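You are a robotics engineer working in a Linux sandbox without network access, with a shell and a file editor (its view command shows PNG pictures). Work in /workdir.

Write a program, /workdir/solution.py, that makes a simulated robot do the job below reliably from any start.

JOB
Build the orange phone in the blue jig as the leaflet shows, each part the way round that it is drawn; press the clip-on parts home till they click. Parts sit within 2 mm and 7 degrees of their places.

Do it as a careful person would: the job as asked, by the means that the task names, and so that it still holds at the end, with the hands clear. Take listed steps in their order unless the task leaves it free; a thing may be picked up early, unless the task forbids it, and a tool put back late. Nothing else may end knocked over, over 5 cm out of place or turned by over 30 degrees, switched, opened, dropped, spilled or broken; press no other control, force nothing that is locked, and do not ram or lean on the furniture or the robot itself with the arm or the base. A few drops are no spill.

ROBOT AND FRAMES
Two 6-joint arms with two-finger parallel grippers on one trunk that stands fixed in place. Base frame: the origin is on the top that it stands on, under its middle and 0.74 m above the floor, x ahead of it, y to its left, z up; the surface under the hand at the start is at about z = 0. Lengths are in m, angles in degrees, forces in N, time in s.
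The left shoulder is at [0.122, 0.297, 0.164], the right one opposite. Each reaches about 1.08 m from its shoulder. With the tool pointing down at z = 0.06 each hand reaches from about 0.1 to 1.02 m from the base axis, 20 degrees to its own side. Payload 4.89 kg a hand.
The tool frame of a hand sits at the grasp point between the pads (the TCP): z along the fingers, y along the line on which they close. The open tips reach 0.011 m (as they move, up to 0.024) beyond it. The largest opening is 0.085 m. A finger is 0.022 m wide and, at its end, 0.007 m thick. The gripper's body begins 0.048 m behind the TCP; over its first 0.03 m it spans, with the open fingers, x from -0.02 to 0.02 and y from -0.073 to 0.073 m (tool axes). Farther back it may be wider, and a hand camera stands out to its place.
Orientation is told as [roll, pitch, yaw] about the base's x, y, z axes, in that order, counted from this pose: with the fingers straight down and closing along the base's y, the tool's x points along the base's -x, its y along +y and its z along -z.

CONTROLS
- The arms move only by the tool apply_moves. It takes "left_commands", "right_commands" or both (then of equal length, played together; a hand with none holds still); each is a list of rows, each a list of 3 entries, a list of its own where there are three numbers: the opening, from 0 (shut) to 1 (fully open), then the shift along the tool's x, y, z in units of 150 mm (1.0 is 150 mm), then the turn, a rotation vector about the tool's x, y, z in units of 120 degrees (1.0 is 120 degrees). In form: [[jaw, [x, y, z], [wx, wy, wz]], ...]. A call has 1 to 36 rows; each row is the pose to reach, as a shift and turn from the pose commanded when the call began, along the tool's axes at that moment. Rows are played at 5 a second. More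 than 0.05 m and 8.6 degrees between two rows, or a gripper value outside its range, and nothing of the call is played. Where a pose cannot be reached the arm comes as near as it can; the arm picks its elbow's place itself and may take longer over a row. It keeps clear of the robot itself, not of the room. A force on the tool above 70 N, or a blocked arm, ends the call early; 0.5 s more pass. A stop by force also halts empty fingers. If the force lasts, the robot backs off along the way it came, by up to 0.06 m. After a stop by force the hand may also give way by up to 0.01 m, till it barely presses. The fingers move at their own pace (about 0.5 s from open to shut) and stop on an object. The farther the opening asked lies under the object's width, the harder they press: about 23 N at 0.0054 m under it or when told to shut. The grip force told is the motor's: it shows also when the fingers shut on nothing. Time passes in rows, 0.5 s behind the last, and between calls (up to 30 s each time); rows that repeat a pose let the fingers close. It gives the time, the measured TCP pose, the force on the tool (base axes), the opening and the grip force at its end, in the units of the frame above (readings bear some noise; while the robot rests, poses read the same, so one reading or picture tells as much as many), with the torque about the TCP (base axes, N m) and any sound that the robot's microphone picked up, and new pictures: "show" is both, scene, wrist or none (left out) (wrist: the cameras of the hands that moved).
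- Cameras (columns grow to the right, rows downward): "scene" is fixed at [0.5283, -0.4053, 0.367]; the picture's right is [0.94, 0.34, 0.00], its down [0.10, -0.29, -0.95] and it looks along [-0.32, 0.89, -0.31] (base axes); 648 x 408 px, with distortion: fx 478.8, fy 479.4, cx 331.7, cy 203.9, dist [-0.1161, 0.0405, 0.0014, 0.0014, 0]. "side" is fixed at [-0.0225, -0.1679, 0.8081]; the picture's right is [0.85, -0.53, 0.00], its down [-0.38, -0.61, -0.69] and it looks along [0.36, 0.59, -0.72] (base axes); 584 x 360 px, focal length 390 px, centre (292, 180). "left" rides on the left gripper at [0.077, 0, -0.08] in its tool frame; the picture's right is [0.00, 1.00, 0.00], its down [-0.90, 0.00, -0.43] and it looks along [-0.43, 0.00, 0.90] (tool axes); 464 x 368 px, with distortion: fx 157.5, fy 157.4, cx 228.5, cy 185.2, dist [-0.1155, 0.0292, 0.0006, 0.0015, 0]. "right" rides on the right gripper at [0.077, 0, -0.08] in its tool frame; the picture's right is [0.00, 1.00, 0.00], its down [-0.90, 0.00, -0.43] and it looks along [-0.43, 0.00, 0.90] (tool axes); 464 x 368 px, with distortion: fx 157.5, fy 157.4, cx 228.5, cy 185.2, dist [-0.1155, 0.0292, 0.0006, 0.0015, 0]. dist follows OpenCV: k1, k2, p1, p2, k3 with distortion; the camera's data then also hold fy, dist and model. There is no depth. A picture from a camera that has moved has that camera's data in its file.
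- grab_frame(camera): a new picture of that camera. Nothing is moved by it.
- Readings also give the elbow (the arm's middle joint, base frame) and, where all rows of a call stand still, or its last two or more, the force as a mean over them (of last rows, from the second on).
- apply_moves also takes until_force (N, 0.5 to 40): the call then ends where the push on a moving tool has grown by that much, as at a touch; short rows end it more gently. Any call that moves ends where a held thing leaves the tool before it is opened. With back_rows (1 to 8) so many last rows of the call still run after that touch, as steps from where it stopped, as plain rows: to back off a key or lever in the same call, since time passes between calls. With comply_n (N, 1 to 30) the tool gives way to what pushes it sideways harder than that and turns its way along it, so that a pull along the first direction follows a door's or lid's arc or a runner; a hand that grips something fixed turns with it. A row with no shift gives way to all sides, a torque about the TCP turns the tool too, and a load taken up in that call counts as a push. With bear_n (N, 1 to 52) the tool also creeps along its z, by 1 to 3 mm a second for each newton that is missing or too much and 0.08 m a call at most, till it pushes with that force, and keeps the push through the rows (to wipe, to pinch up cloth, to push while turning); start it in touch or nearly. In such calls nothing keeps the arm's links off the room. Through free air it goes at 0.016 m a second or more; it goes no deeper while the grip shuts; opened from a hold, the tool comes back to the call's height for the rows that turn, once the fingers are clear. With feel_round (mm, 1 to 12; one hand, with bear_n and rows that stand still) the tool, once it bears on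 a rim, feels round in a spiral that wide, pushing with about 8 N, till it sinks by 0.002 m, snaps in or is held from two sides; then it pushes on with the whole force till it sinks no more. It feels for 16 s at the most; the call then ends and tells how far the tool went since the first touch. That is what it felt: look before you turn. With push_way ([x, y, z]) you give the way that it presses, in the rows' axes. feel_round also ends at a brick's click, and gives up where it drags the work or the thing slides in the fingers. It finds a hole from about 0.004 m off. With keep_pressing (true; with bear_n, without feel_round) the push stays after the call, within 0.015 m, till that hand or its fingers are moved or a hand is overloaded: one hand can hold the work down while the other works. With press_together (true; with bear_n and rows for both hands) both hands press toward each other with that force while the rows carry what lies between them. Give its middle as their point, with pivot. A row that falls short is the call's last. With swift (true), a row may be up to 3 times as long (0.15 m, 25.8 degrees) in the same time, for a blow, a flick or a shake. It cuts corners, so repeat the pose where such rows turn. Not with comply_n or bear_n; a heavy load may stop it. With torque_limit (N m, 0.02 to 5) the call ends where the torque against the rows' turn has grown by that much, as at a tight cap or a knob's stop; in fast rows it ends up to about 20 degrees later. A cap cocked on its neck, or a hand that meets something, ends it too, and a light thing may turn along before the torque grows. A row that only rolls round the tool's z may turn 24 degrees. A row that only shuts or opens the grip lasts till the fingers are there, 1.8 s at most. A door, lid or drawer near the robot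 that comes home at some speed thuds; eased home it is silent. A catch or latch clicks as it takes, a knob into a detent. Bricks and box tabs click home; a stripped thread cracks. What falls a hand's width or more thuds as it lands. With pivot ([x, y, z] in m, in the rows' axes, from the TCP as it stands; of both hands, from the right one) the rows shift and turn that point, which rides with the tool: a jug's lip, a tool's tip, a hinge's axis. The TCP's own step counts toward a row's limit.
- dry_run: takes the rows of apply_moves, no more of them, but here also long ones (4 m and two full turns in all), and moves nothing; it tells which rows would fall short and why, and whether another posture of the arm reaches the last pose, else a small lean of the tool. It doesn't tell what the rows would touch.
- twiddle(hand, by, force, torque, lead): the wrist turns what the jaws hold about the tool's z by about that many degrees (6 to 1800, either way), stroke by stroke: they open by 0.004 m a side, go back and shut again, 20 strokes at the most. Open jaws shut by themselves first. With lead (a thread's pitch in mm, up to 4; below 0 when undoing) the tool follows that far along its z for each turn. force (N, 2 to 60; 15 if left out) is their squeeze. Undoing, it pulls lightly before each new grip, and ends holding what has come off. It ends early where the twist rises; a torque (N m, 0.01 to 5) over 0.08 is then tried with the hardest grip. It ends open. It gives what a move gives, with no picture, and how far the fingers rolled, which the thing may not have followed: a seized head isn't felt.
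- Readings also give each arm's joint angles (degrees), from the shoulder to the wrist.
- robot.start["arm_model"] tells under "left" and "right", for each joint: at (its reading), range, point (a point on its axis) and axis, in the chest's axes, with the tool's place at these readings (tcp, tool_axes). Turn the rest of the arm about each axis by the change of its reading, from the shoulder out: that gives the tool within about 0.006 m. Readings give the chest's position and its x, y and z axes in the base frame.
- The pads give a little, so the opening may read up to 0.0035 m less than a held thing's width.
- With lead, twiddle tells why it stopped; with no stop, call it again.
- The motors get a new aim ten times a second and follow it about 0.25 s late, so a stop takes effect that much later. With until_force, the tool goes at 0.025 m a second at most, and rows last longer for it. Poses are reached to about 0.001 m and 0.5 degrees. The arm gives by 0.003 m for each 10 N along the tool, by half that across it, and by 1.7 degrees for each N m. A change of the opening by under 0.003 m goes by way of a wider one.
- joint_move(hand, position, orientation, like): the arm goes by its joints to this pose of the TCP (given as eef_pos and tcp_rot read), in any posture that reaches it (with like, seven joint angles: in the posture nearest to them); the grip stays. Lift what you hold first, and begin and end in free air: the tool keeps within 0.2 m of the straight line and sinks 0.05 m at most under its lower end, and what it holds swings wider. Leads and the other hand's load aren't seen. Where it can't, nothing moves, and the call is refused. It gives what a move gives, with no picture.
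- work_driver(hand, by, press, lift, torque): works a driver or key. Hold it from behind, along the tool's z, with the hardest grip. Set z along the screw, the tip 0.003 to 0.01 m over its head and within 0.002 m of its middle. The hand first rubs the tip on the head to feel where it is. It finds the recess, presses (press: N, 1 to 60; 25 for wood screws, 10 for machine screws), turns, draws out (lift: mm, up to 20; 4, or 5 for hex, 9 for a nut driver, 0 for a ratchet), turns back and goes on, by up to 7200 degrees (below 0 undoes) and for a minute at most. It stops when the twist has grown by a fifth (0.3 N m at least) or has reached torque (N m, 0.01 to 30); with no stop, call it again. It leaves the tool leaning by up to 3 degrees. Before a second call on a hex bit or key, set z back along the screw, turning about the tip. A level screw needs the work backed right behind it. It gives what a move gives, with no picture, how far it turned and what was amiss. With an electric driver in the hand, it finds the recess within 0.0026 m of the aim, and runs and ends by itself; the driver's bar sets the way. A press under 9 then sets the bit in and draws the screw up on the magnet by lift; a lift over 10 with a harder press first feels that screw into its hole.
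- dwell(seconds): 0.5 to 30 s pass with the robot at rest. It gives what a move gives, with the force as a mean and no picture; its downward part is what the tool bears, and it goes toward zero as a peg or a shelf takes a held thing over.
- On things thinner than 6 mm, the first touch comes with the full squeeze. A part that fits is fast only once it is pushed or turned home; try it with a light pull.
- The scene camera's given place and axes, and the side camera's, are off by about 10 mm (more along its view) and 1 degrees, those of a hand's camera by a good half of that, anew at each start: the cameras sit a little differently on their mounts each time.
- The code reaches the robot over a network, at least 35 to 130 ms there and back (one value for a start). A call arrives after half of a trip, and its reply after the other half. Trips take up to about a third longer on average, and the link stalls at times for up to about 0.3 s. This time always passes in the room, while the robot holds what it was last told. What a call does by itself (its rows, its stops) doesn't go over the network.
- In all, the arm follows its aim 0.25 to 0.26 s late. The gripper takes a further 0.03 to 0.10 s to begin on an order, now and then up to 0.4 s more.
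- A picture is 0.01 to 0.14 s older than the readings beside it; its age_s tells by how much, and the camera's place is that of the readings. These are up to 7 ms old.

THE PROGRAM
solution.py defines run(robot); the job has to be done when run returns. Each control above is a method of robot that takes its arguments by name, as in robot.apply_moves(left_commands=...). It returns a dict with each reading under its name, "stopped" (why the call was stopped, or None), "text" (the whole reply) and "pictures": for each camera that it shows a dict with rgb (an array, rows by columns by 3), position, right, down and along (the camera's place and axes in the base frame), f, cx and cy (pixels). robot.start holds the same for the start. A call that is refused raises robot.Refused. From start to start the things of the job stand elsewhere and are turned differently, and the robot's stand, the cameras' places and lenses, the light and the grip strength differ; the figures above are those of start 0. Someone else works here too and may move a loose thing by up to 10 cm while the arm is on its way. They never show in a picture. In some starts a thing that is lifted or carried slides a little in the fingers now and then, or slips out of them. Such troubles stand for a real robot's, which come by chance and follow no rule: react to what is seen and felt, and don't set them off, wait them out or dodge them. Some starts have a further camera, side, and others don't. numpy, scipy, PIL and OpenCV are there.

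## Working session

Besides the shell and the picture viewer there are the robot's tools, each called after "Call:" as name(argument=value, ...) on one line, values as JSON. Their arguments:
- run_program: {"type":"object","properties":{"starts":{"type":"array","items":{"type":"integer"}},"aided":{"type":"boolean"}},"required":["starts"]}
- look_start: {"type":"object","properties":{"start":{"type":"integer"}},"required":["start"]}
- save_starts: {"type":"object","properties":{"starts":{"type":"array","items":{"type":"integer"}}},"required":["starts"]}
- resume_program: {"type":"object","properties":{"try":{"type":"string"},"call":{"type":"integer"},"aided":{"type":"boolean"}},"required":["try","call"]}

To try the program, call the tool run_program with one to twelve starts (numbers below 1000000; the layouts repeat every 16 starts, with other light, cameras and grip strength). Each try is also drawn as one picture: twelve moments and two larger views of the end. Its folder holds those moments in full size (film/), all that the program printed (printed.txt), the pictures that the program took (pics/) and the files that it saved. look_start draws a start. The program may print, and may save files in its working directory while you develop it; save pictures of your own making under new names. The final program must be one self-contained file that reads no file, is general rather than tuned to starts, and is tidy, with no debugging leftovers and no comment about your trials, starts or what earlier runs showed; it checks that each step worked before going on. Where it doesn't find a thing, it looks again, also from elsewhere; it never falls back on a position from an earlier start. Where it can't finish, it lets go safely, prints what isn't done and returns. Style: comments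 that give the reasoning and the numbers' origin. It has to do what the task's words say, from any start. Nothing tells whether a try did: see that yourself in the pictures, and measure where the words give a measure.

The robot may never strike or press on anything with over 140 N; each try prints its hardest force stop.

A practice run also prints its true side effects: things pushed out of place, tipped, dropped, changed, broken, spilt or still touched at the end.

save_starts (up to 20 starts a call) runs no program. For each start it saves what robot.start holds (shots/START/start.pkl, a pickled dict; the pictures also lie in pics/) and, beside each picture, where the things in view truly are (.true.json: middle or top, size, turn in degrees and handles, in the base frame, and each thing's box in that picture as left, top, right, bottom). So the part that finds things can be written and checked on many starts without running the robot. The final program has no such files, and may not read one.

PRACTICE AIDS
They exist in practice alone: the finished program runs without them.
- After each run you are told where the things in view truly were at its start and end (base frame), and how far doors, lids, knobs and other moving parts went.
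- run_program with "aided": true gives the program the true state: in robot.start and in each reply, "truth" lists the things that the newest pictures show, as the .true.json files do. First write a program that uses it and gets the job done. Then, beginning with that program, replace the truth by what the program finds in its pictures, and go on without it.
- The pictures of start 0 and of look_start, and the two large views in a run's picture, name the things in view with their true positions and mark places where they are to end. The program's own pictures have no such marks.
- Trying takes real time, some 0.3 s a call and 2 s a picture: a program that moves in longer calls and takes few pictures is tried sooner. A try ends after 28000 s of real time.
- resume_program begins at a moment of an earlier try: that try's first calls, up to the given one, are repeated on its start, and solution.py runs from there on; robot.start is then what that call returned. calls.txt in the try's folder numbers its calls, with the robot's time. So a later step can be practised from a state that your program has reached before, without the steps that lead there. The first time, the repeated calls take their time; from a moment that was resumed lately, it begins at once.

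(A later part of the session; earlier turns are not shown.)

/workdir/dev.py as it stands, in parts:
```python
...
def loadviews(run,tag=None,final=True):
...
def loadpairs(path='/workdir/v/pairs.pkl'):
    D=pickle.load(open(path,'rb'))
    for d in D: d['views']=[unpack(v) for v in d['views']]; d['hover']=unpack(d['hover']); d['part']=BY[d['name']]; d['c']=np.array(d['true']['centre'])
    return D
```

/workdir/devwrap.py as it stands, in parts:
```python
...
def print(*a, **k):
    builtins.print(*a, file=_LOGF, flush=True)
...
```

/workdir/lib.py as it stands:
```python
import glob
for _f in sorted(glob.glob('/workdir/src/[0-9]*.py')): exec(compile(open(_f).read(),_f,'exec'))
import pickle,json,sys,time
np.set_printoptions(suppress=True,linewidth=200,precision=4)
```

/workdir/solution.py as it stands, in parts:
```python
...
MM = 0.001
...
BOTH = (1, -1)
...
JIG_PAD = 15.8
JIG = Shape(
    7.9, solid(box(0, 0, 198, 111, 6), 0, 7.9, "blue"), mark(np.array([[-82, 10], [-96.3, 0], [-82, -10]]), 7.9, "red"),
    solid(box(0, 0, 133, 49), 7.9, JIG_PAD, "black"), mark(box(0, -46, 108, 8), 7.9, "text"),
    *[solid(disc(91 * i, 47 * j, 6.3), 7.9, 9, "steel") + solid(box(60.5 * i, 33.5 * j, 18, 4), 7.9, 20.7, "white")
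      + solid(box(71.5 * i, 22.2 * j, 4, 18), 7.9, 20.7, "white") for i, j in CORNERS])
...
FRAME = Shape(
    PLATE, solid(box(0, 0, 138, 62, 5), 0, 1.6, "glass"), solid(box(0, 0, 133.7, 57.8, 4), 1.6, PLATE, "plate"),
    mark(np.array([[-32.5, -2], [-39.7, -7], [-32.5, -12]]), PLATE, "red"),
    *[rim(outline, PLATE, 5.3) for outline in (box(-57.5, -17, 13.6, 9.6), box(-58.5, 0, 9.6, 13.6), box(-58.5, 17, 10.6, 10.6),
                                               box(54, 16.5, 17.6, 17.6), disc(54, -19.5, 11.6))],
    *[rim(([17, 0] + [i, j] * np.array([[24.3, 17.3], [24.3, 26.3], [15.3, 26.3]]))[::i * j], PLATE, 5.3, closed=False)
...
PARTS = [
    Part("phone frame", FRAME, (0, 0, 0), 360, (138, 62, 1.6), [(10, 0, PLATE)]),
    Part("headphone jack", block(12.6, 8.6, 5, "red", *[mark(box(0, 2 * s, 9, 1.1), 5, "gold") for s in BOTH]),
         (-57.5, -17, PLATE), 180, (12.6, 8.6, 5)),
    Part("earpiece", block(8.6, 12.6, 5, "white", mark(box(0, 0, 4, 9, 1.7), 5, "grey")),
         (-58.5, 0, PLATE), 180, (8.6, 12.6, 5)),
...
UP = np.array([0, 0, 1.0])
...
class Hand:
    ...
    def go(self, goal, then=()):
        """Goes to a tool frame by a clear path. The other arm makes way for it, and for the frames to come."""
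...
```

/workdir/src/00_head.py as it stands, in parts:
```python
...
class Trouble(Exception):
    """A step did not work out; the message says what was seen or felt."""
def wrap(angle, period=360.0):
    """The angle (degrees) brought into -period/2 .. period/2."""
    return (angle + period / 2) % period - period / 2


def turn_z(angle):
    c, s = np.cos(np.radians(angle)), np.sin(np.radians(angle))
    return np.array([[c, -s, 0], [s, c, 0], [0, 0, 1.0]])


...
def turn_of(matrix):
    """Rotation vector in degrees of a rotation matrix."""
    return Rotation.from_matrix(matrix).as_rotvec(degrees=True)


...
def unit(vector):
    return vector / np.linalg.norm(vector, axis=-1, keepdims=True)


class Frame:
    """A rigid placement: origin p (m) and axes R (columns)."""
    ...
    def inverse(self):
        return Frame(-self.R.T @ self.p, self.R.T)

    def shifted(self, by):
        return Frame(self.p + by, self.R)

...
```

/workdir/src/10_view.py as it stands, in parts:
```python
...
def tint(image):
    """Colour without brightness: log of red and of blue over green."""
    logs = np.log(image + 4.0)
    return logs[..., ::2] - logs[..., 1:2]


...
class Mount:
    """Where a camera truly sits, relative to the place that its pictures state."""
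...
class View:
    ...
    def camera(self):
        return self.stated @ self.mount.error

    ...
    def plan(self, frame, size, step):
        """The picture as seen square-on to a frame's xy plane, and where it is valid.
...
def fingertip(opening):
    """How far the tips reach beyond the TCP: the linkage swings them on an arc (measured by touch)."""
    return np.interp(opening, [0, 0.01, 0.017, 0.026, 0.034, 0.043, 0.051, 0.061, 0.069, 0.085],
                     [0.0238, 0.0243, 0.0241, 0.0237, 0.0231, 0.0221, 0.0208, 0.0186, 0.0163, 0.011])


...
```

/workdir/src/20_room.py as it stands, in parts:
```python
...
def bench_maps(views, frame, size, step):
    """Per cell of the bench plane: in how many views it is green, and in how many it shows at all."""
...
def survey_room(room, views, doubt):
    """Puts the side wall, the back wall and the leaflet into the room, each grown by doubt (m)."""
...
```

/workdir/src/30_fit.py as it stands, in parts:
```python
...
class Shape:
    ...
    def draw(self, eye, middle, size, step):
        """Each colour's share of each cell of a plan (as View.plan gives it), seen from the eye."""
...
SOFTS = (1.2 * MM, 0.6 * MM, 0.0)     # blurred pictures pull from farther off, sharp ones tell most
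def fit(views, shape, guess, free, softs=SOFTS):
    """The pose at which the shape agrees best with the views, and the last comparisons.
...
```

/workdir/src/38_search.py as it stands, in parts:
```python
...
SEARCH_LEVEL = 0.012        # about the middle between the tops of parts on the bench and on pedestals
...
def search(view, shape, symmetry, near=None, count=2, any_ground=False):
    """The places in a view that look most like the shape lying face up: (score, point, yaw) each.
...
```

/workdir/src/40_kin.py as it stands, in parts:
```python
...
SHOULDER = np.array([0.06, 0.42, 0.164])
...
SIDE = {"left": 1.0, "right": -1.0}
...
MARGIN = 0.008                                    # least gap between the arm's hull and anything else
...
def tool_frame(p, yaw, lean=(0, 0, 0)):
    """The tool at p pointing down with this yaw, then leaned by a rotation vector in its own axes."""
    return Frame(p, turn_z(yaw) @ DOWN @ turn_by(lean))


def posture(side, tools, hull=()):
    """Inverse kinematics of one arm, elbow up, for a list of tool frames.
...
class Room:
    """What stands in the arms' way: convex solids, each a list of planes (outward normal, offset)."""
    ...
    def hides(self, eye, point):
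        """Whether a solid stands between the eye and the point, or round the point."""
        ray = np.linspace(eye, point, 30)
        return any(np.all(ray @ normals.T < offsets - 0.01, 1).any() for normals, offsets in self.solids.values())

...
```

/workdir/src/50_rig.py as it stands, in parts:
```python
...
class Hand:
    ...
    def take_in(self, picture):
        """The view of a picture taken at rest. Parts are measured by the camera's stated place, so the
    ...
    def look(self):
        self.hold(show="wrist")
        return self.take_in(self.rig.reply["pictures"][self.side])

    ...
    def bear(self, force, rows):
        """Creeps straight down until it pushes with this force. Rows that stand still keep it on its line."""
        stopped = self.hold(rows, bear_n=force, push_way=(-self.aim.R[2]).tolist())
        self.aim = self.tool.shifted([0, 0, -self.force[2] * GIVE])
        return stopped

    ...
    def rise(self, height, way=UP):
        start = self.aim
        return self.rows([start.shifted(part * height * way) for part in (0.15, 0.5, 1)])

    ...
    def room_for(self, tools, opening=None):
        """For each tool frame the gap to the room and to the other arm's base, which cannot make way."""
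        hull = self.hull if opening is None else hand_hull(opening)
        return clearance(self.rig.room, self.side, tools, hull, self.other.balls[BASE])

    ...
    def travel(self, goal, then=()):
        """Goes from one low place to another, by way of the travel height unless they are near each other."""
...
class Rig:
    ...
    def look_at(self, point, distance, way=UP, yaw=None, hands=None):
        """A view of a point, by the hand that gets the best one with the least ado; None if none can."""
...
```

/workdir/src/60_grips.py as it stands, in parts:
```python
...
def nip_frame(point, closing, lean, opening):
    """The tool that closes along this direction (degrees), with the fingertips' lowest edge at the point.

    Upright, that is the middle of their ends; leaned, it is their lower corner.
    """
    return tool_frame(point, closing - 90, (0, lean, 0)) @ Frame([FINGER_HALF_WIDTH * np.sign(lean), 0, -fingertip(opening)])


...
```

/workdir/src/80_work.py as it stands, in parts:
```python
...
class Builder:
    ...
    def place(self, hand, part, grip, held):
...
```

View /workdir/v/jigs.png

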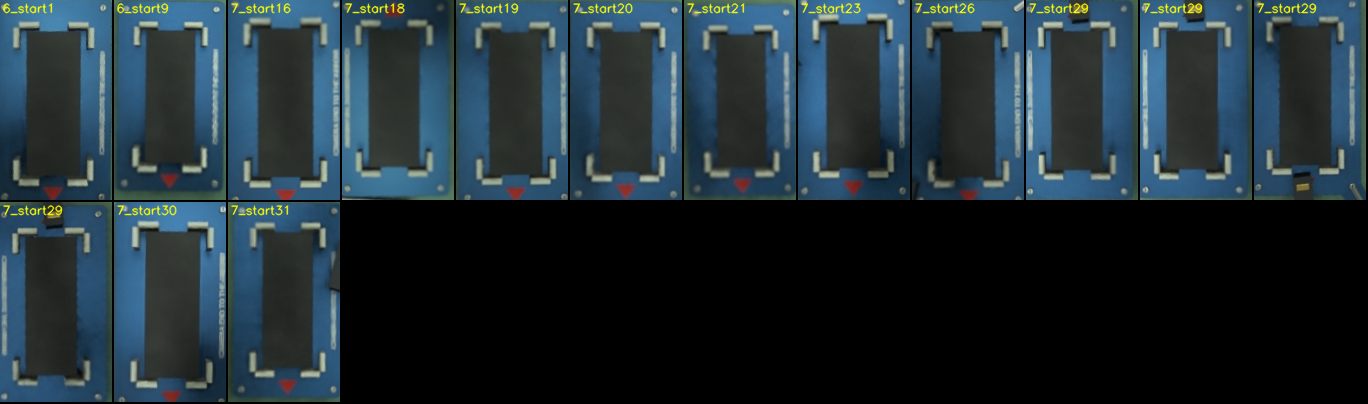

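```bash
cd /workdir && cat > src/70_find.py <<'EOF'


# ----------------------------------------------------------------------------------------------
# Finding the jig and the parts
# ----------------------------------------------------------------------------------------------
CLOSE = 0.135                   # the nearest view that keeps the fingertips 0.04 m over the bench
DOUBTFUL, SURE = 0.3, 0.62      # a look-alike explains up to half of a close view, the right part more
TRAY_TOP, PEDESTAL_TOP = 5.8 * MM, 12.8 * MM        # over the bench, by touch


def agreement(compared):
    return np.mean([c.explained for c in compared])


def merit(compared):
    return (agreement(compared) + np.mean([c.likeness for c in compared])) / 2


def measure(views, part, point, yaw, levels):
    """How well the views agree with a part, and its pose.

    The first view shows it at this point (on SEARCH_LEVEL) with about this yaw. Pictures tell a small
    part's height only to a few mm, so it is put on one of the levels (height, head start) that it can
    lie on, unless it clearly fits better askew or at another height.
    """
    shape, eye = part.shape, views[0].camera.p
    turn, softs = "Z" * bool(part.symmetry), SOFTS if part.long else SOFTS[1:]
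    tries = []
    for foot, head_start in levels:
        top = eye + (point - eye) * (eye[2] - foot - shape.level) / (eye[2] - point[2])
        for flip in (0, 180) if part.symmetry == 360 else (0,):
            pose, compared = fit(views, shape, Frame(top - shape.level * UP, turn_z(yaw + flip)), "xy" + turn, softs)
            tries.append((merit(compared) + head_start, pose, compared))
    _, pose, compared = max(tries, key=lambda result: result[0])
    # A long part may lie with one end on the edge of a tray or of the jig.
    for free, gain in (("xyz" + turn, 0.08), ("xyzXYZ", 0.03))[:1 + part.long]:
        loose, also = fit(views, shape, pose, free, softs)
        if merit(also) > merit(compared) + gain and (loose.tilt > 1.5 or abs(loose.p - pose.p)[2] > 1.5 * MM):
            pose, compared = loose, also
    return agreement(compared), pose


def on_level(pose):
    return np.array([*pose.p[:2], SEARCH_LEVEL])


def covers(shape, centre, yaw, point):
    """Whether the point lies on a shape with this centre and yaw, or within 3 mm of it."""
    return np.all(np.abs((point - centre) @ turn_z(yaw))[:2] < np.abs(shape.points[:, :2]).max(0) + 3 * MM)


def jig_marks(view, jig):
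    """How clearly the red arrow and the white lettering lie where they do on a jig with this pose.

    Either may have a part on it. The camera may still sit 0.01 m off, hence the wide windows.
    """
    image, _ = view.plan(jig.shifted(JIG.level * UP), (200, 128), MM)
    arrow = np.percentile(tint(image[:24, 52:76])[..., 0], 95)
    across = np.log(image[55:145, :32, 0] + 4).mean(0)
    lettering = np.max(across[6:-6] - np.maximum(across[:-12], across[12:]))
    return max(arrow, 0) + max(lettering, 0)


class Finder:
    """Knows the bench from the hand cameras' pictures."""

    def __init__(self, rig):
        self.rig = rig
        self.overview = [hand.take_in(rig.reply["pictures"][side]) for side, hand in rig.hands.items()]
        self.side_wall, self.back_wall, self.leaflet = survey_room(rig.room, self.overview, 0.015)
        self.jig, self.leads, self.known, self.wanted = None, {}, {}, list(PARTS)

    def survey(self, spacing=0.19, shift=0.0):
        """Views of the whole bench, from the side wall to 1.1 m from it; beyond that lies another job."""
        columns = self.side_wall - np.arange(0.13 + shift, 1.1, spacing)
        rows = np.arange(0.15 + shift / 2, self.back_wall - 0.05, spacing)
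        views = []
        for point in [np.array([x, y, 0]) for i, y in enumerate(columns) for x in rows[::(-1) ** i]]:
            x, y, _ = self.leaflet.inverse()(point)
            if x < 0 or abs(y) > 0.21:
                views.append(self.rig.look_at(point, 1.25 * spacing))
        return [view for view in views if view]

    def hits(self, views, shape, symmetry):
        """Where the views show something like the shape, the likeliest first: (score, point, yaw)."""
        found = []
        for view in views:
            for score, point, yaw in search(view, shape, symmetry, count=4):
                # Slanted views show the sides too, which the search does not draw.
                score -= 0.15 * (np.linalg.norm((point - view.camera.p)[:2]) / view.camera.p[2]) ** 2
                if score > 0.1 and self.side_wall - point[1] < 1.15 and not self.rig.room.hides(view.camera.p, point):
                    found.append((score, point, yaw))
        found.sort(key=lambda hit: -hit[0])
        return [hit for i, hit in enumerate(found) if all(np.linalg.norm(hit[1] - other[1]) > 0.02 for other in found[:i])]

    def sort_out(self, views):
        """For each part still wanted, the places to look for it. A place goes first to the part most like it."""
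        hits = [(hit, part) for part in self.wanted for hit in self.hits(views, part.shape, part.symmetry)
                if not covers(FRAME, self.jig.p, self.jig.yaw, hit[1])]
        taken, leads = {}, {part: [] for part in self.wanted}
        for (score, point, yaw), part in sorted(hits, key=lambda entry: -entry[0][0]):
            if part not in taken and not any(covers(other.shape, *place, point) for other, place in taken.items()):
                taken[part] = (point, yaw)
                leads[part].insert(0, (point, yaw))
            elif score > 0.25:
                leads[part].append((point, yaw))
        return leads

    def start(self):
        """Finds the jig, then each hand measures the bench's height, its camera's mount and the jig's place."""
        for shift in (0.0, 0.09):
            self.overview += self.survey(shift=shift)
            for _, point, _ in self.hits(self.overview, JIG, 360)[:2]:
                if self.jig_near(point):
                    for hand in self.rig.hands.values():
                        self.touch_pad(hand)
                        self.calibrate(hand)
                    self.side_wall, self.back_wall, self.leaflet = survey_room(self.rig.room, self.overview, 0.006)
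                    self.leads = self.sort_out(self.overview[2:])
                    return
        raise Trouble("the jig is not to be seen")

    def jig_near(self, point):
        """Whether a closer view shows the jig near this point, and which way round it lies."""
        view = self.rig.look_at(point, 0.2)
        for score, point, yaw in self.hits([view], JIG, 360)[:1] if view else []:
            ends = [Frame([*point[:2], 0], turn_z(yaw + turn)) for turn in (0, 180)]
            marks = [jig_marks(view, end) for end in ends]
            print(f"  jig {score:.2f} ends", np.round(marks, 2))  #D
            if score > 0.35 and abs(marks[0] - marks[1]) > 0.3:
                self.jig = ends[int(np.argmax(marks))]
        return self.jig is not None

    def touch_pad(self, hand):
        """The bench's height as this arm reads it, by a light touch on the jig's pad."""
        hand.jaw = 0.0
        tools = [self.jig @ nip_frame([x, 0, JIG_PAD * MM + 0.008], closing, 0, 0.0)
                 for x in (0, 0.04, -0.04) for closing in (0, 90, 180, 270)]
        tools = [tool for tool, gap in zip(tools, hand.room_for(tools)) if gap > MARGIN]
        for tool in sorted(tools, key=lambda tool: abs(wrap(tool.yaw - hand.tool.yaw)))[:3]:
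            try:
                hand.travel(tool.shifted(0.02 * UP))
                hand.look()
                hand.go(tool)
            except Trouble as trouble:
                print(f"  touching elsewhere: {trouble}")
                continue
            hand.bear(2, 20)
            hand.bear(3, 4)
            bench = hand.tool.p[2] - fingertip(0) - JIG_PAD * MM
            print(f"  {hand.side} touch {bench / MM:.2f} {hand.force}")  #D
            hand.rise(0.02)
            if abs(bench) < 3 * MM:     # the robot stands on the bench, so anything else was not the pad
                hand.bench = bench
                return

    def calibrate(self, hand):
        """Turning the hand between views of the jig tells the camera's offset from the jig's."""
        views = []
        for distances in ((0.15, 0.19), (0.21, 0.17)):
            for index, roll in enumerate((-150, -90, -30, 30, 90, 150)):
                yaw = SIDE[hand.side] * (posture(hand.side, [tool_frame(self.jig.p, 0)])[2][0] + roll)
                point = self.jig([(-0.04, 0.04, 0)[index % 3], 0, 0.01])
                view = self.rig.look_at(point, distances[index % 2], yaw=yaw, hands=[hand])
                views += [view] if view else []
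            if len(views) >= 3:
                pose, explained = calibrate(views, JIG, Frame([*self.jig.p[:2], hand.bench], self.jig.R))
                print(f"  {hand.side} mount", (hand.mount.error.p / MM).round(2), turn_of(hand.mount.error.R).round(2), (pose.p / MM).round(2), round(pose.yaw, 2), np.round(explained, 2))  #D
                if np.median(explained) > 0.6:
                    self.jig, hand.phone, hand.mount.known = pose, pose.shifted(JIG_PAD * MM * UP), True
                    return
                hand.mount.error = Frame()
        print(f"  the {hand.side} hand gets no good views of the jig, and is left out")

    def whereabouts(self, part, last_seen):
        """Places to look for a part, ever more widely: (point, yaw). Places known to hold another are left out."""
        def open_leads(leads):
            others = [other for other in self.wanted if other is not part]
            return (lead for lead in leads if not any(
                covers(other.shape, *self.known[other], lead[0]) for other in others if other in self.known))

        leads = list(open_leads([lead for lead in (last_seen, self.known.get(part)) if lead] + self.leads[part][:4]))
        first = 1 if last_seen else 2
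        yield from open_leads(leads[:first])
        if leads:
            # It may have been moved by 0.1 m. The fingers hide one side, so the hand turns and looks again.
            views = [self.rig.look_at(leads[0][0], 0.21)]
            if views[0]:
                views.append(self.rig.look_at(leads[0][0], 0.21, yaw=views[0].tool.yaw, hands=[self.rig.hands[views[0].side]]))
            yield from open_leads(self.sort_out([view for view in views if view])[part][:2])
        yield from open_leads(leads[first:])
        for spacing, shift in ((0.19, 0.09), (0.14, 0.0)):
            self.overview = self.survey(spacing, shift)
            self.leads = self.sort_out(self.overview)
            yield from open_leads(self.leads[part][:4])

    def levels(self, hand, part, point):
        """The heights at which a part's foot can be at this point, each with its head start in the choice."""
        if covers(FRAME, self.jig.p, self.jig.yaw, point):
            return [(hand.phone.p[2] + part.place.p[2] + rise * MM, 0) for rise in (0, 2, 4, 7)]
        if covers(JIG, self.jig.p, self.jig.yaw, point):
            return [(hand.bench + JIG.level, 0)]
        # Taken too high, a part is only missed; taken too low, the pads hold its pedestal and lift the tray.
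        return [(hand.bench, 0), (hand.bench + TRAY_TOP, 0), (hand.bench + PEDESTAL_TOP - part.shape.sag, 0.05)]

    def match(self, hand, views, part, point):
        """How well the part fits what two close views show near the point, and its pose there."""
        on_jig, best = covers(JIG, self.jig.p, self.jig.yaw, point), (0.0, None)
        for pair in (views, views[::-1]):
            for score, found, yaw in search(pair[0], part.shape, part.symmetry, point, 1, on_jig):
                if score > 0.22 and best[0] < SURE and not self.rig.room.hides(pair[0].camera.p, found):
                    best = max(best, measure(pair, part, found, yaw, self.levels(hand, part, found)), key=lambda result: result[0])
        return best

    def inspect(self, hand, part, point):
        """The part's pose and the view of it from above, if close views show it near this point."""
        distance = CLOSE + 0.4 * part.shape.reach
        above = self.rig.look_at(point, distance, hands=[hand])
        if not above:
            raise Trouble(f"the {hand.side} hand gets no view of {point.round(3)}")
        # A second view from 30 degrees to the side gives the height, and is free of the metals' glare.
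        ray = unit(above.camera.p - point)
        aside = above.tool.R[:, 1] * (-1 if ray @ above.tool.R[:, 1] > 0 else 1)
        views = [above, self.rig.look_at(point, distance, unit(ray + 0.58 * aside), hands=[hand]) or above]
        agreed, pose = self.match(hand, views, part, point)
        print(f"  {hand.side} seen", pose and (pose.p / MM).round(1), pose and f"{pose.yaw:.1f} tilt {pose.tilt:.1f} agreed {agreed:.2f}")  #D
        if agreed < DOUBTFUL:
            return None
        for other in self.wanted if agreed < SURE else []:
            better, there = self.match(hand, views, other, on_level(pose)) if other is not part else (0, None)
            if better > agreed and covers(other.shape, there.p, there.yaw, pose.p):
                print(f"  that is the {other.name} {better:.2f}")  #D
                self.known[other] = (on_level(there), there.yaw)
                return None
        return pose, above

    def bare_spots(self, hand, radius):
        """Places with nothing but bench within this radius, as a fresh view confirms; near the jig first."""
        step, size, middle = 0.005, (121, 161), Frame([0.4, self.jig.p[1], hand.bench])
        green, seen = bench_maps(self.overview, middle, size, step)
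        room = step * cv2.distanceTransform(np.pad(green > 0.7 * seen, 1).astype(np.uint8), cv2.DIST_L2, 3)[1:-1, 1:-1]
        spots = [middle([*(cell - np.array(size) // 2) * step, 0]) for cell in np.argwhere(room > radius)]
        # An upright tool has the most freedom from 0.33 m off both shoulders on.
        spots.sort(key=lambda spot: np.linalg.norm(spot - self.jig.p) + 5 * sum(
            max(0, 0.33 - np.linalg.norm(spot[:2] - SHOULDER[:2] * [1, side])) for side in BOTH))
        for _ in range(4):
            view = spots and self.rig.look_at(spots[0], CLOSE + radius, hands=[hand])
            if view:
                green, seen = bench_maps([view], Frame(spots[0]), (25, 25), radius / 15)
                if green.sum() > 0.97 * seen.sum():
                    yield spots[0]
            spots = [spot for spot in spots if np.linalg.norm(spot - spots[0]) > 0.06]
EOF
cat > v/meas.py <<'EOF'
import sys; sys.path.insert(0,'/workdir')
from dev import *
D=loadpairs()
class H: pass
class R: room=Room()
rows=[]
t0=time.time()
for d in D:
    part=d['part']; t=d['true']
    if t['tilt']>90: continue
    f=Finder.__new__(Finder); f.jig=Frame(*d['jig']); f.rig=R
    h=H(); h.bench=d['bench']; h.phone=f.jig.shifted(JIG_PAD*MM*UP)
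    ag,pose=f.match(h,d['views'],part,np.r_[d['c'][:2],SEARCH_LEVEL])
    if pose is None: print('none',d['run'],part.name,d['c']); continue
    e=(pose.p-d['c'])[:2]*1e3; dz=(pose.p[2]-t['foot_top_z'][0])*1e3
    odd=t['tilt']>1 or t['foot_top_z'][0]>0.0145
    rows.append((part.name,odd,e,dz,ag,pose.tilt))
    if odd or abs(dz)>1.3 or pose.tilt>0.1: print('ODD' if odd else 'BAD',d['run'],part.name,e.round(1),f'dz {dz:.1f} ag {ag:.2f} tilt {pose.tilt:.1f}/{t["tilt"]} yaw {wrap(pose.yaw-t["yaw"],part.symmetry or 1):.1f}')
for p in PARTS:
    Q=[r for r in rows if r[0]==p.name and not r[1]]
    if Q: print(f'{p.name:19s} n{len(Q):2d} dz',np.round([min(r[3] for r in Q),max(r[3] for r in Q)],1),'xy',np.round(max(np.linalg.norm(r[2]) for r in Q),1),'min ag',round(min(r[4] for r in Q),2))
print(time.time()-t0)
EOF
python3 v/meas.py
cat > v/q3.py <<'EOF'
import sys; sys.path.insert(0,'/workdir')
from dev import *
for run in sorted(glob.glob('/workdir/runs/02[67]_*')):
    run=run.split('/')[-1]
    V=[v for v in loadviews(run) if v.by[1:3]==['look_at','start']]
    for v in V:
        v.mount=Mount(); v._free=None
        sc,pt,yaw=search(v,JIG,360,count=1)[0]
        print(run,[(round(wrap(yaw+t)),round(float(jig_marks(v,Frame([*pt[:2],0],turn_z(yaw+t)))),2)) for t in (0,180)])
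EOF
python3 v/q3.py; grep -h "mount" runs/027*/log.txt | head -30
```

```text
BAD 026_start9 square shield [-0.4 -0.5] dz -2.4 ag 0.67 tilt 0.0/0 yaw -0.5
ODD 027_start16 card reader [ 1.1 -1.1] dz -0.5 ag 0.48 tilt 0.0/20 yaw -0.9
ODD 027_start16 card reader [ 1.8 -0.7] dz 1.2 ag 0.66 tilt 0.0/20 yaw -0.6
ODD 027_start16 card reader [ 1.4 -0.7] dz 0.9 ag 0.62 tilt 0.0/20 yaw -0.1
ODD 027_start16 card reader [ 0.8 -0.4] dz -0.7 ag 0.52 tilt 0.0/13 yaw -1.2
ODD 027_start16 card reader [ 1.  -0.9] dz -1.7 ag 0.68 tilt 0.0/13 yaw -0.2
ODD 027_start16 copper shield [ 0.7 -1.1] dz -2.3 ag 0.65 tilt 0.0/0 yaw -0.0
ODD 027_start16 copper shield [-0.9 20.8] dz 1.7 ag 0.18 tilt 0.0/0 yaw -89.7
ODD 027_start16 copper shield [ 0.6 -1.1] dz -2.5 ag 0.66 tilt 0.0/0 yaw 0.5
ODD 027_start16 copper shield [ 0.7 -1. ] dz -1.7 ag 0.60 tilt 0.0/0 yaw 1.5
none 027_start19 square shield [ 0.278 -0.284  0.015]
ODD 027_start19 square shield [ 0.3 -0.9] dz -2.2 ag 0.82 tilt 0.0/0 yaw 0.1
ODD 027_start23 main board [-0.7 -0.3] dz 2.6 ag 0.72 tilt 5.7/6 yaw -0.5
ODD 027_start23 main board [-1.4 -1. ] dz -2.1 ag 0.76 tilt 0.0/0 yaw 0.2
ODD 027_start23 wide camera [-0.7  0.3] dz 0.1 ag 0.73 tilt 0.0/6 yaw 0.8
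ODD 027_start23 wide camera [-0.6  0.2] dz 0.1 ag 0.80 tilt 0.0/6 yaw 0.8
ODD 027_start23 wide camera [-0.3 -0.6] dz 0.1 ag 0.77 tilt 0.0/6 yaw -0.2
ODD 027_start23 main camera [-14.1 -18.4] dz -2.9 ag 0.54 tilt 0.0/4 yaw 1.3
ODD 027_start23 main camera [-13.3 -18.5] dz -2.9 ag 0.43 tilt 0.0/4 yaw 0.4
ODD 027_start23 main camera [-13.  -17.9] dz -2.9 ag 0.53 tilt 0.0/3 yaw -2.7
ODD 027_start30 vibration motor [-0.2 -0.8] dz 0.9 ag 0.78 tilt 0.0/8 yaw 0.0
ODD 027_start30 vibration motor [ 0.1 -1. ] dz 0.3 ag 0.79 tilt 0.0/8 yaw 0.0
ODD 027_start30 vibration motor [ 0.5 -0.9] dz 0.4 ag 0.72 tilt 0.0/8 yaw 0.0
ODD 027_start30 loudspeaker [0.5 1.5] dz -3.7 ag 0.35 tilt 0.0/8 yaw 0.2
ODD 027_start30 loudspeaker [-0.1 -0.9] dz 1.1 ag 0.86 tilt 0.0/8 yaw -0.7
ODD 027_start30 loudspeaker [ 0.2 -0.9] dz 1.5 ag 0.88 tilt 0.0/8 yaw 0.5
ODD 027_start30 port board [-0.5  1.3] dz 0.7 ag 0.65 tilt 0.0/8 yaw -0.1
ODD 027_start30 port board [-0.3  1.4] dz 0.7 ag 0.62 tilt 0.0/8 yaw -0.1
ODD 027_start30 port board [-0.3 -0.4] dz 1.4 ag 0.73 tilt 0.0/8 yaw -0.3
phone frame         n18 dz [-1.  -0.2] xy 1.3 min ag 0.68
headphone jack      n10 dz [-0.9 -0.2] xy 1.6 min ag 0.7
earpiece            n 9 dz [-0.9 -0.2] xy 1.4 min ag 0.77
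selfie camera       n 9 dz [-0.9 -0.2] xy 1.6 min ag 0.62
vibration motor     n11 dz [-1.1 -0.2] xy 1.8 min ag 0.6
loudspeaker         n13 dz [-1.1 -0.1] xy 1.8 min ag 0.85
main board          n11 dz [-1.1 -0.2] xy 1.6 min ag 0.76
port board          n 9 dz [-1.  -0.2] xy 1.9 min ag 0.74
wide camera         n 7 dz [-1.  -0.2] xy 1.7 min ag 0.75
main camera         n 7 dz [-1.  -0.2] xy 1.7 min ag 0.83
square shield       n13 dz [-2.4 -0.2] xy 1.5 min ag 0.5
card reader         n 7 dz [-0.8  0. ] xy 1.6 min ag 0.63
copper shield       n 8 dz [-1.  -0.2] xy 1.3 min ag 0.46
battery             n 7 dz [-0.8 -0.2] xy 1.7 min ag 0.78
link strip          n 8 dz [-0.8 -0.2] xy 1.6 min ag 0.48
fingerprint reader  n 5 dz [-1.  -0.2] xy 1.7 min ag 0.41
108.75886178016663
026_start1 [(-90, 2.07), (90, 0.02)]
026_start9 [(-90, 2.03), (90, 0.0)]
027_start16 [(-90, 1.88), (90, 0.0)]
027_start18 [(90, 0.0), (-90, 1.8)]
027_start19 [(-90, 1.95), (90, 0.0)]
027_start20 [(-90, 1.95), (90, 0.0)]
027_start21 [(-90, 1.96), (90, 0.0)]
027_start23 [(-90, 2.17), (90, 0.0)]
027_start26 [(-90, 1.97), (90, 0.0)]
027_start29 [(90, 0.0), (-90, 0.97)]
027_start29 [(90, 0.0), (-90, 0.99)]
027_start29 [(-90, 1.04), (90, 0.02)]
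027_start29 [(90, 0.0), (-90, 1.03)]
027_start30 [(-90, 2.0), (90, 0.0)]
027_start31 [(-90, 1.75), (90, 0.0)]
  left mount [ 0.89 -1.68 15.27] [-0.02  0.25  0.25] [330.8  434.22  -0.57] -90.01 [0.61 0.68 0.55 0.71 0.53 0.65]
  right mount [-1.39 -4.65  4.85] [-0.16  0.05 -0.06] [330.33 435.57  -0.28] -90.14 [0.56 0.67 0.55 0.7  0.6  0.67]
  left mount [-0.1   2.09  0.63] [-0.49 -0.31 -0.18] [330.18 -66.24  -0.76] -89.86 [0.56 0.56 0.51 0.61 0.47 0.57]
  right mount [ 7.1   5.47 -3.27] [-0.31  0.4   0.18] [330.18 -64.69  -0.49] -90.08 [0.52 0.58 0.58 0.65 0.59 0.62]
  left mount [-3.4  -3.62  1.66] [-0.49 -0.44 -0.65] [330.41 -66.    -0.34] -89.96 [0.65 0.67 0.58 0.67 0.6  0.69]
  right mount [-0.23  4.25  8.63] [-0.24 -0.45  0.29] [329.71 -64.77  -0.18] -90.12 [0.61 0.67 0.57 0.74 0.75 0.72]
  left mount [-5.91 -0.1  13.07] [-0.43 -0.32  0.57] [278.81 136.06  -0.82] -90.16 [0.61 0.73 0.5  0.66 0.59 0.68]
  right mount [2.06 2.2  4.26] [-0.37  0.05 -0.35] [280.17 134.7   -0.43] -89.93 [0.64 0.72 0.56 0.69 0.69 0.74]
  left mount [-1.86  6.31 -8.38] [-0.45  0.11 -0.21] [279.77 133.64  -0.84] -90.0 [0.66 0.69 0.52 0.65 0.58 0.69]
  right mount [ 1.61  0.75 -7.45] [ 0.13 -0.04  0.63] [280.44 135.31  -0.4 ] -90.04 [0.65 0.67 0.54 0.7  0.68 0.74]
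  left mount [ 0.55  3.86 10.82] [-0.78 -0.47  0.25] [328.91 334.41  -0.66] -90.15 [0.57 0.73 0.54 0.66 0.53 0.66]
  right mount [2.38 8.09 7.36] [-0.88 -0.33  0.4 ] [330.54 335.04  -0.88] -90.17 [0.55 0.68 0.57 0.65 0.62 0.68]
  left mount [ 0.64 -2.3  10.69] [-0.05 -0.22 -0.44] [328.63  35.27  -0.58] -90.0 [0.51 0.62 0.54 0.62 0.56 0.6 ]
  right mount [ 0.36  1.79 11.64] [-0.8   0.1   0.61] [330.21  34.74  -0.08] -89.96 [0.58 0.63 0.54 0.68 0.58 0.67]
  left mount [-7.43 -0.79 12.24] [-0.18  0.06 -0.49] [329.59 336.24  -0.69] -90.19 [0.56 0.76 0.52 0.65 0.56 0.66]
  right mount [-2.26 -0.95 -2.35] [-0.1   0.45 -0.13] [329.97 334.55  -0.11] -90.0 [0.61 0.68 0.52 0.69 0.64 0.72]
  left mount [ 9.33 -3.4  -6.02] [0.14 0.24 0.04] [330.09 -63.97  -0.39] -90.12 [0.62 0.63 0.5  0.68 0.6  0.65]
  right mount [0.41 4.02 2.89] [ 0.28 -0.32 -0.16] [329.94 -65.27  -0.2 ] -89.99 [0.62 0.66 0.56 0.72 0.71 0.7 ]
```

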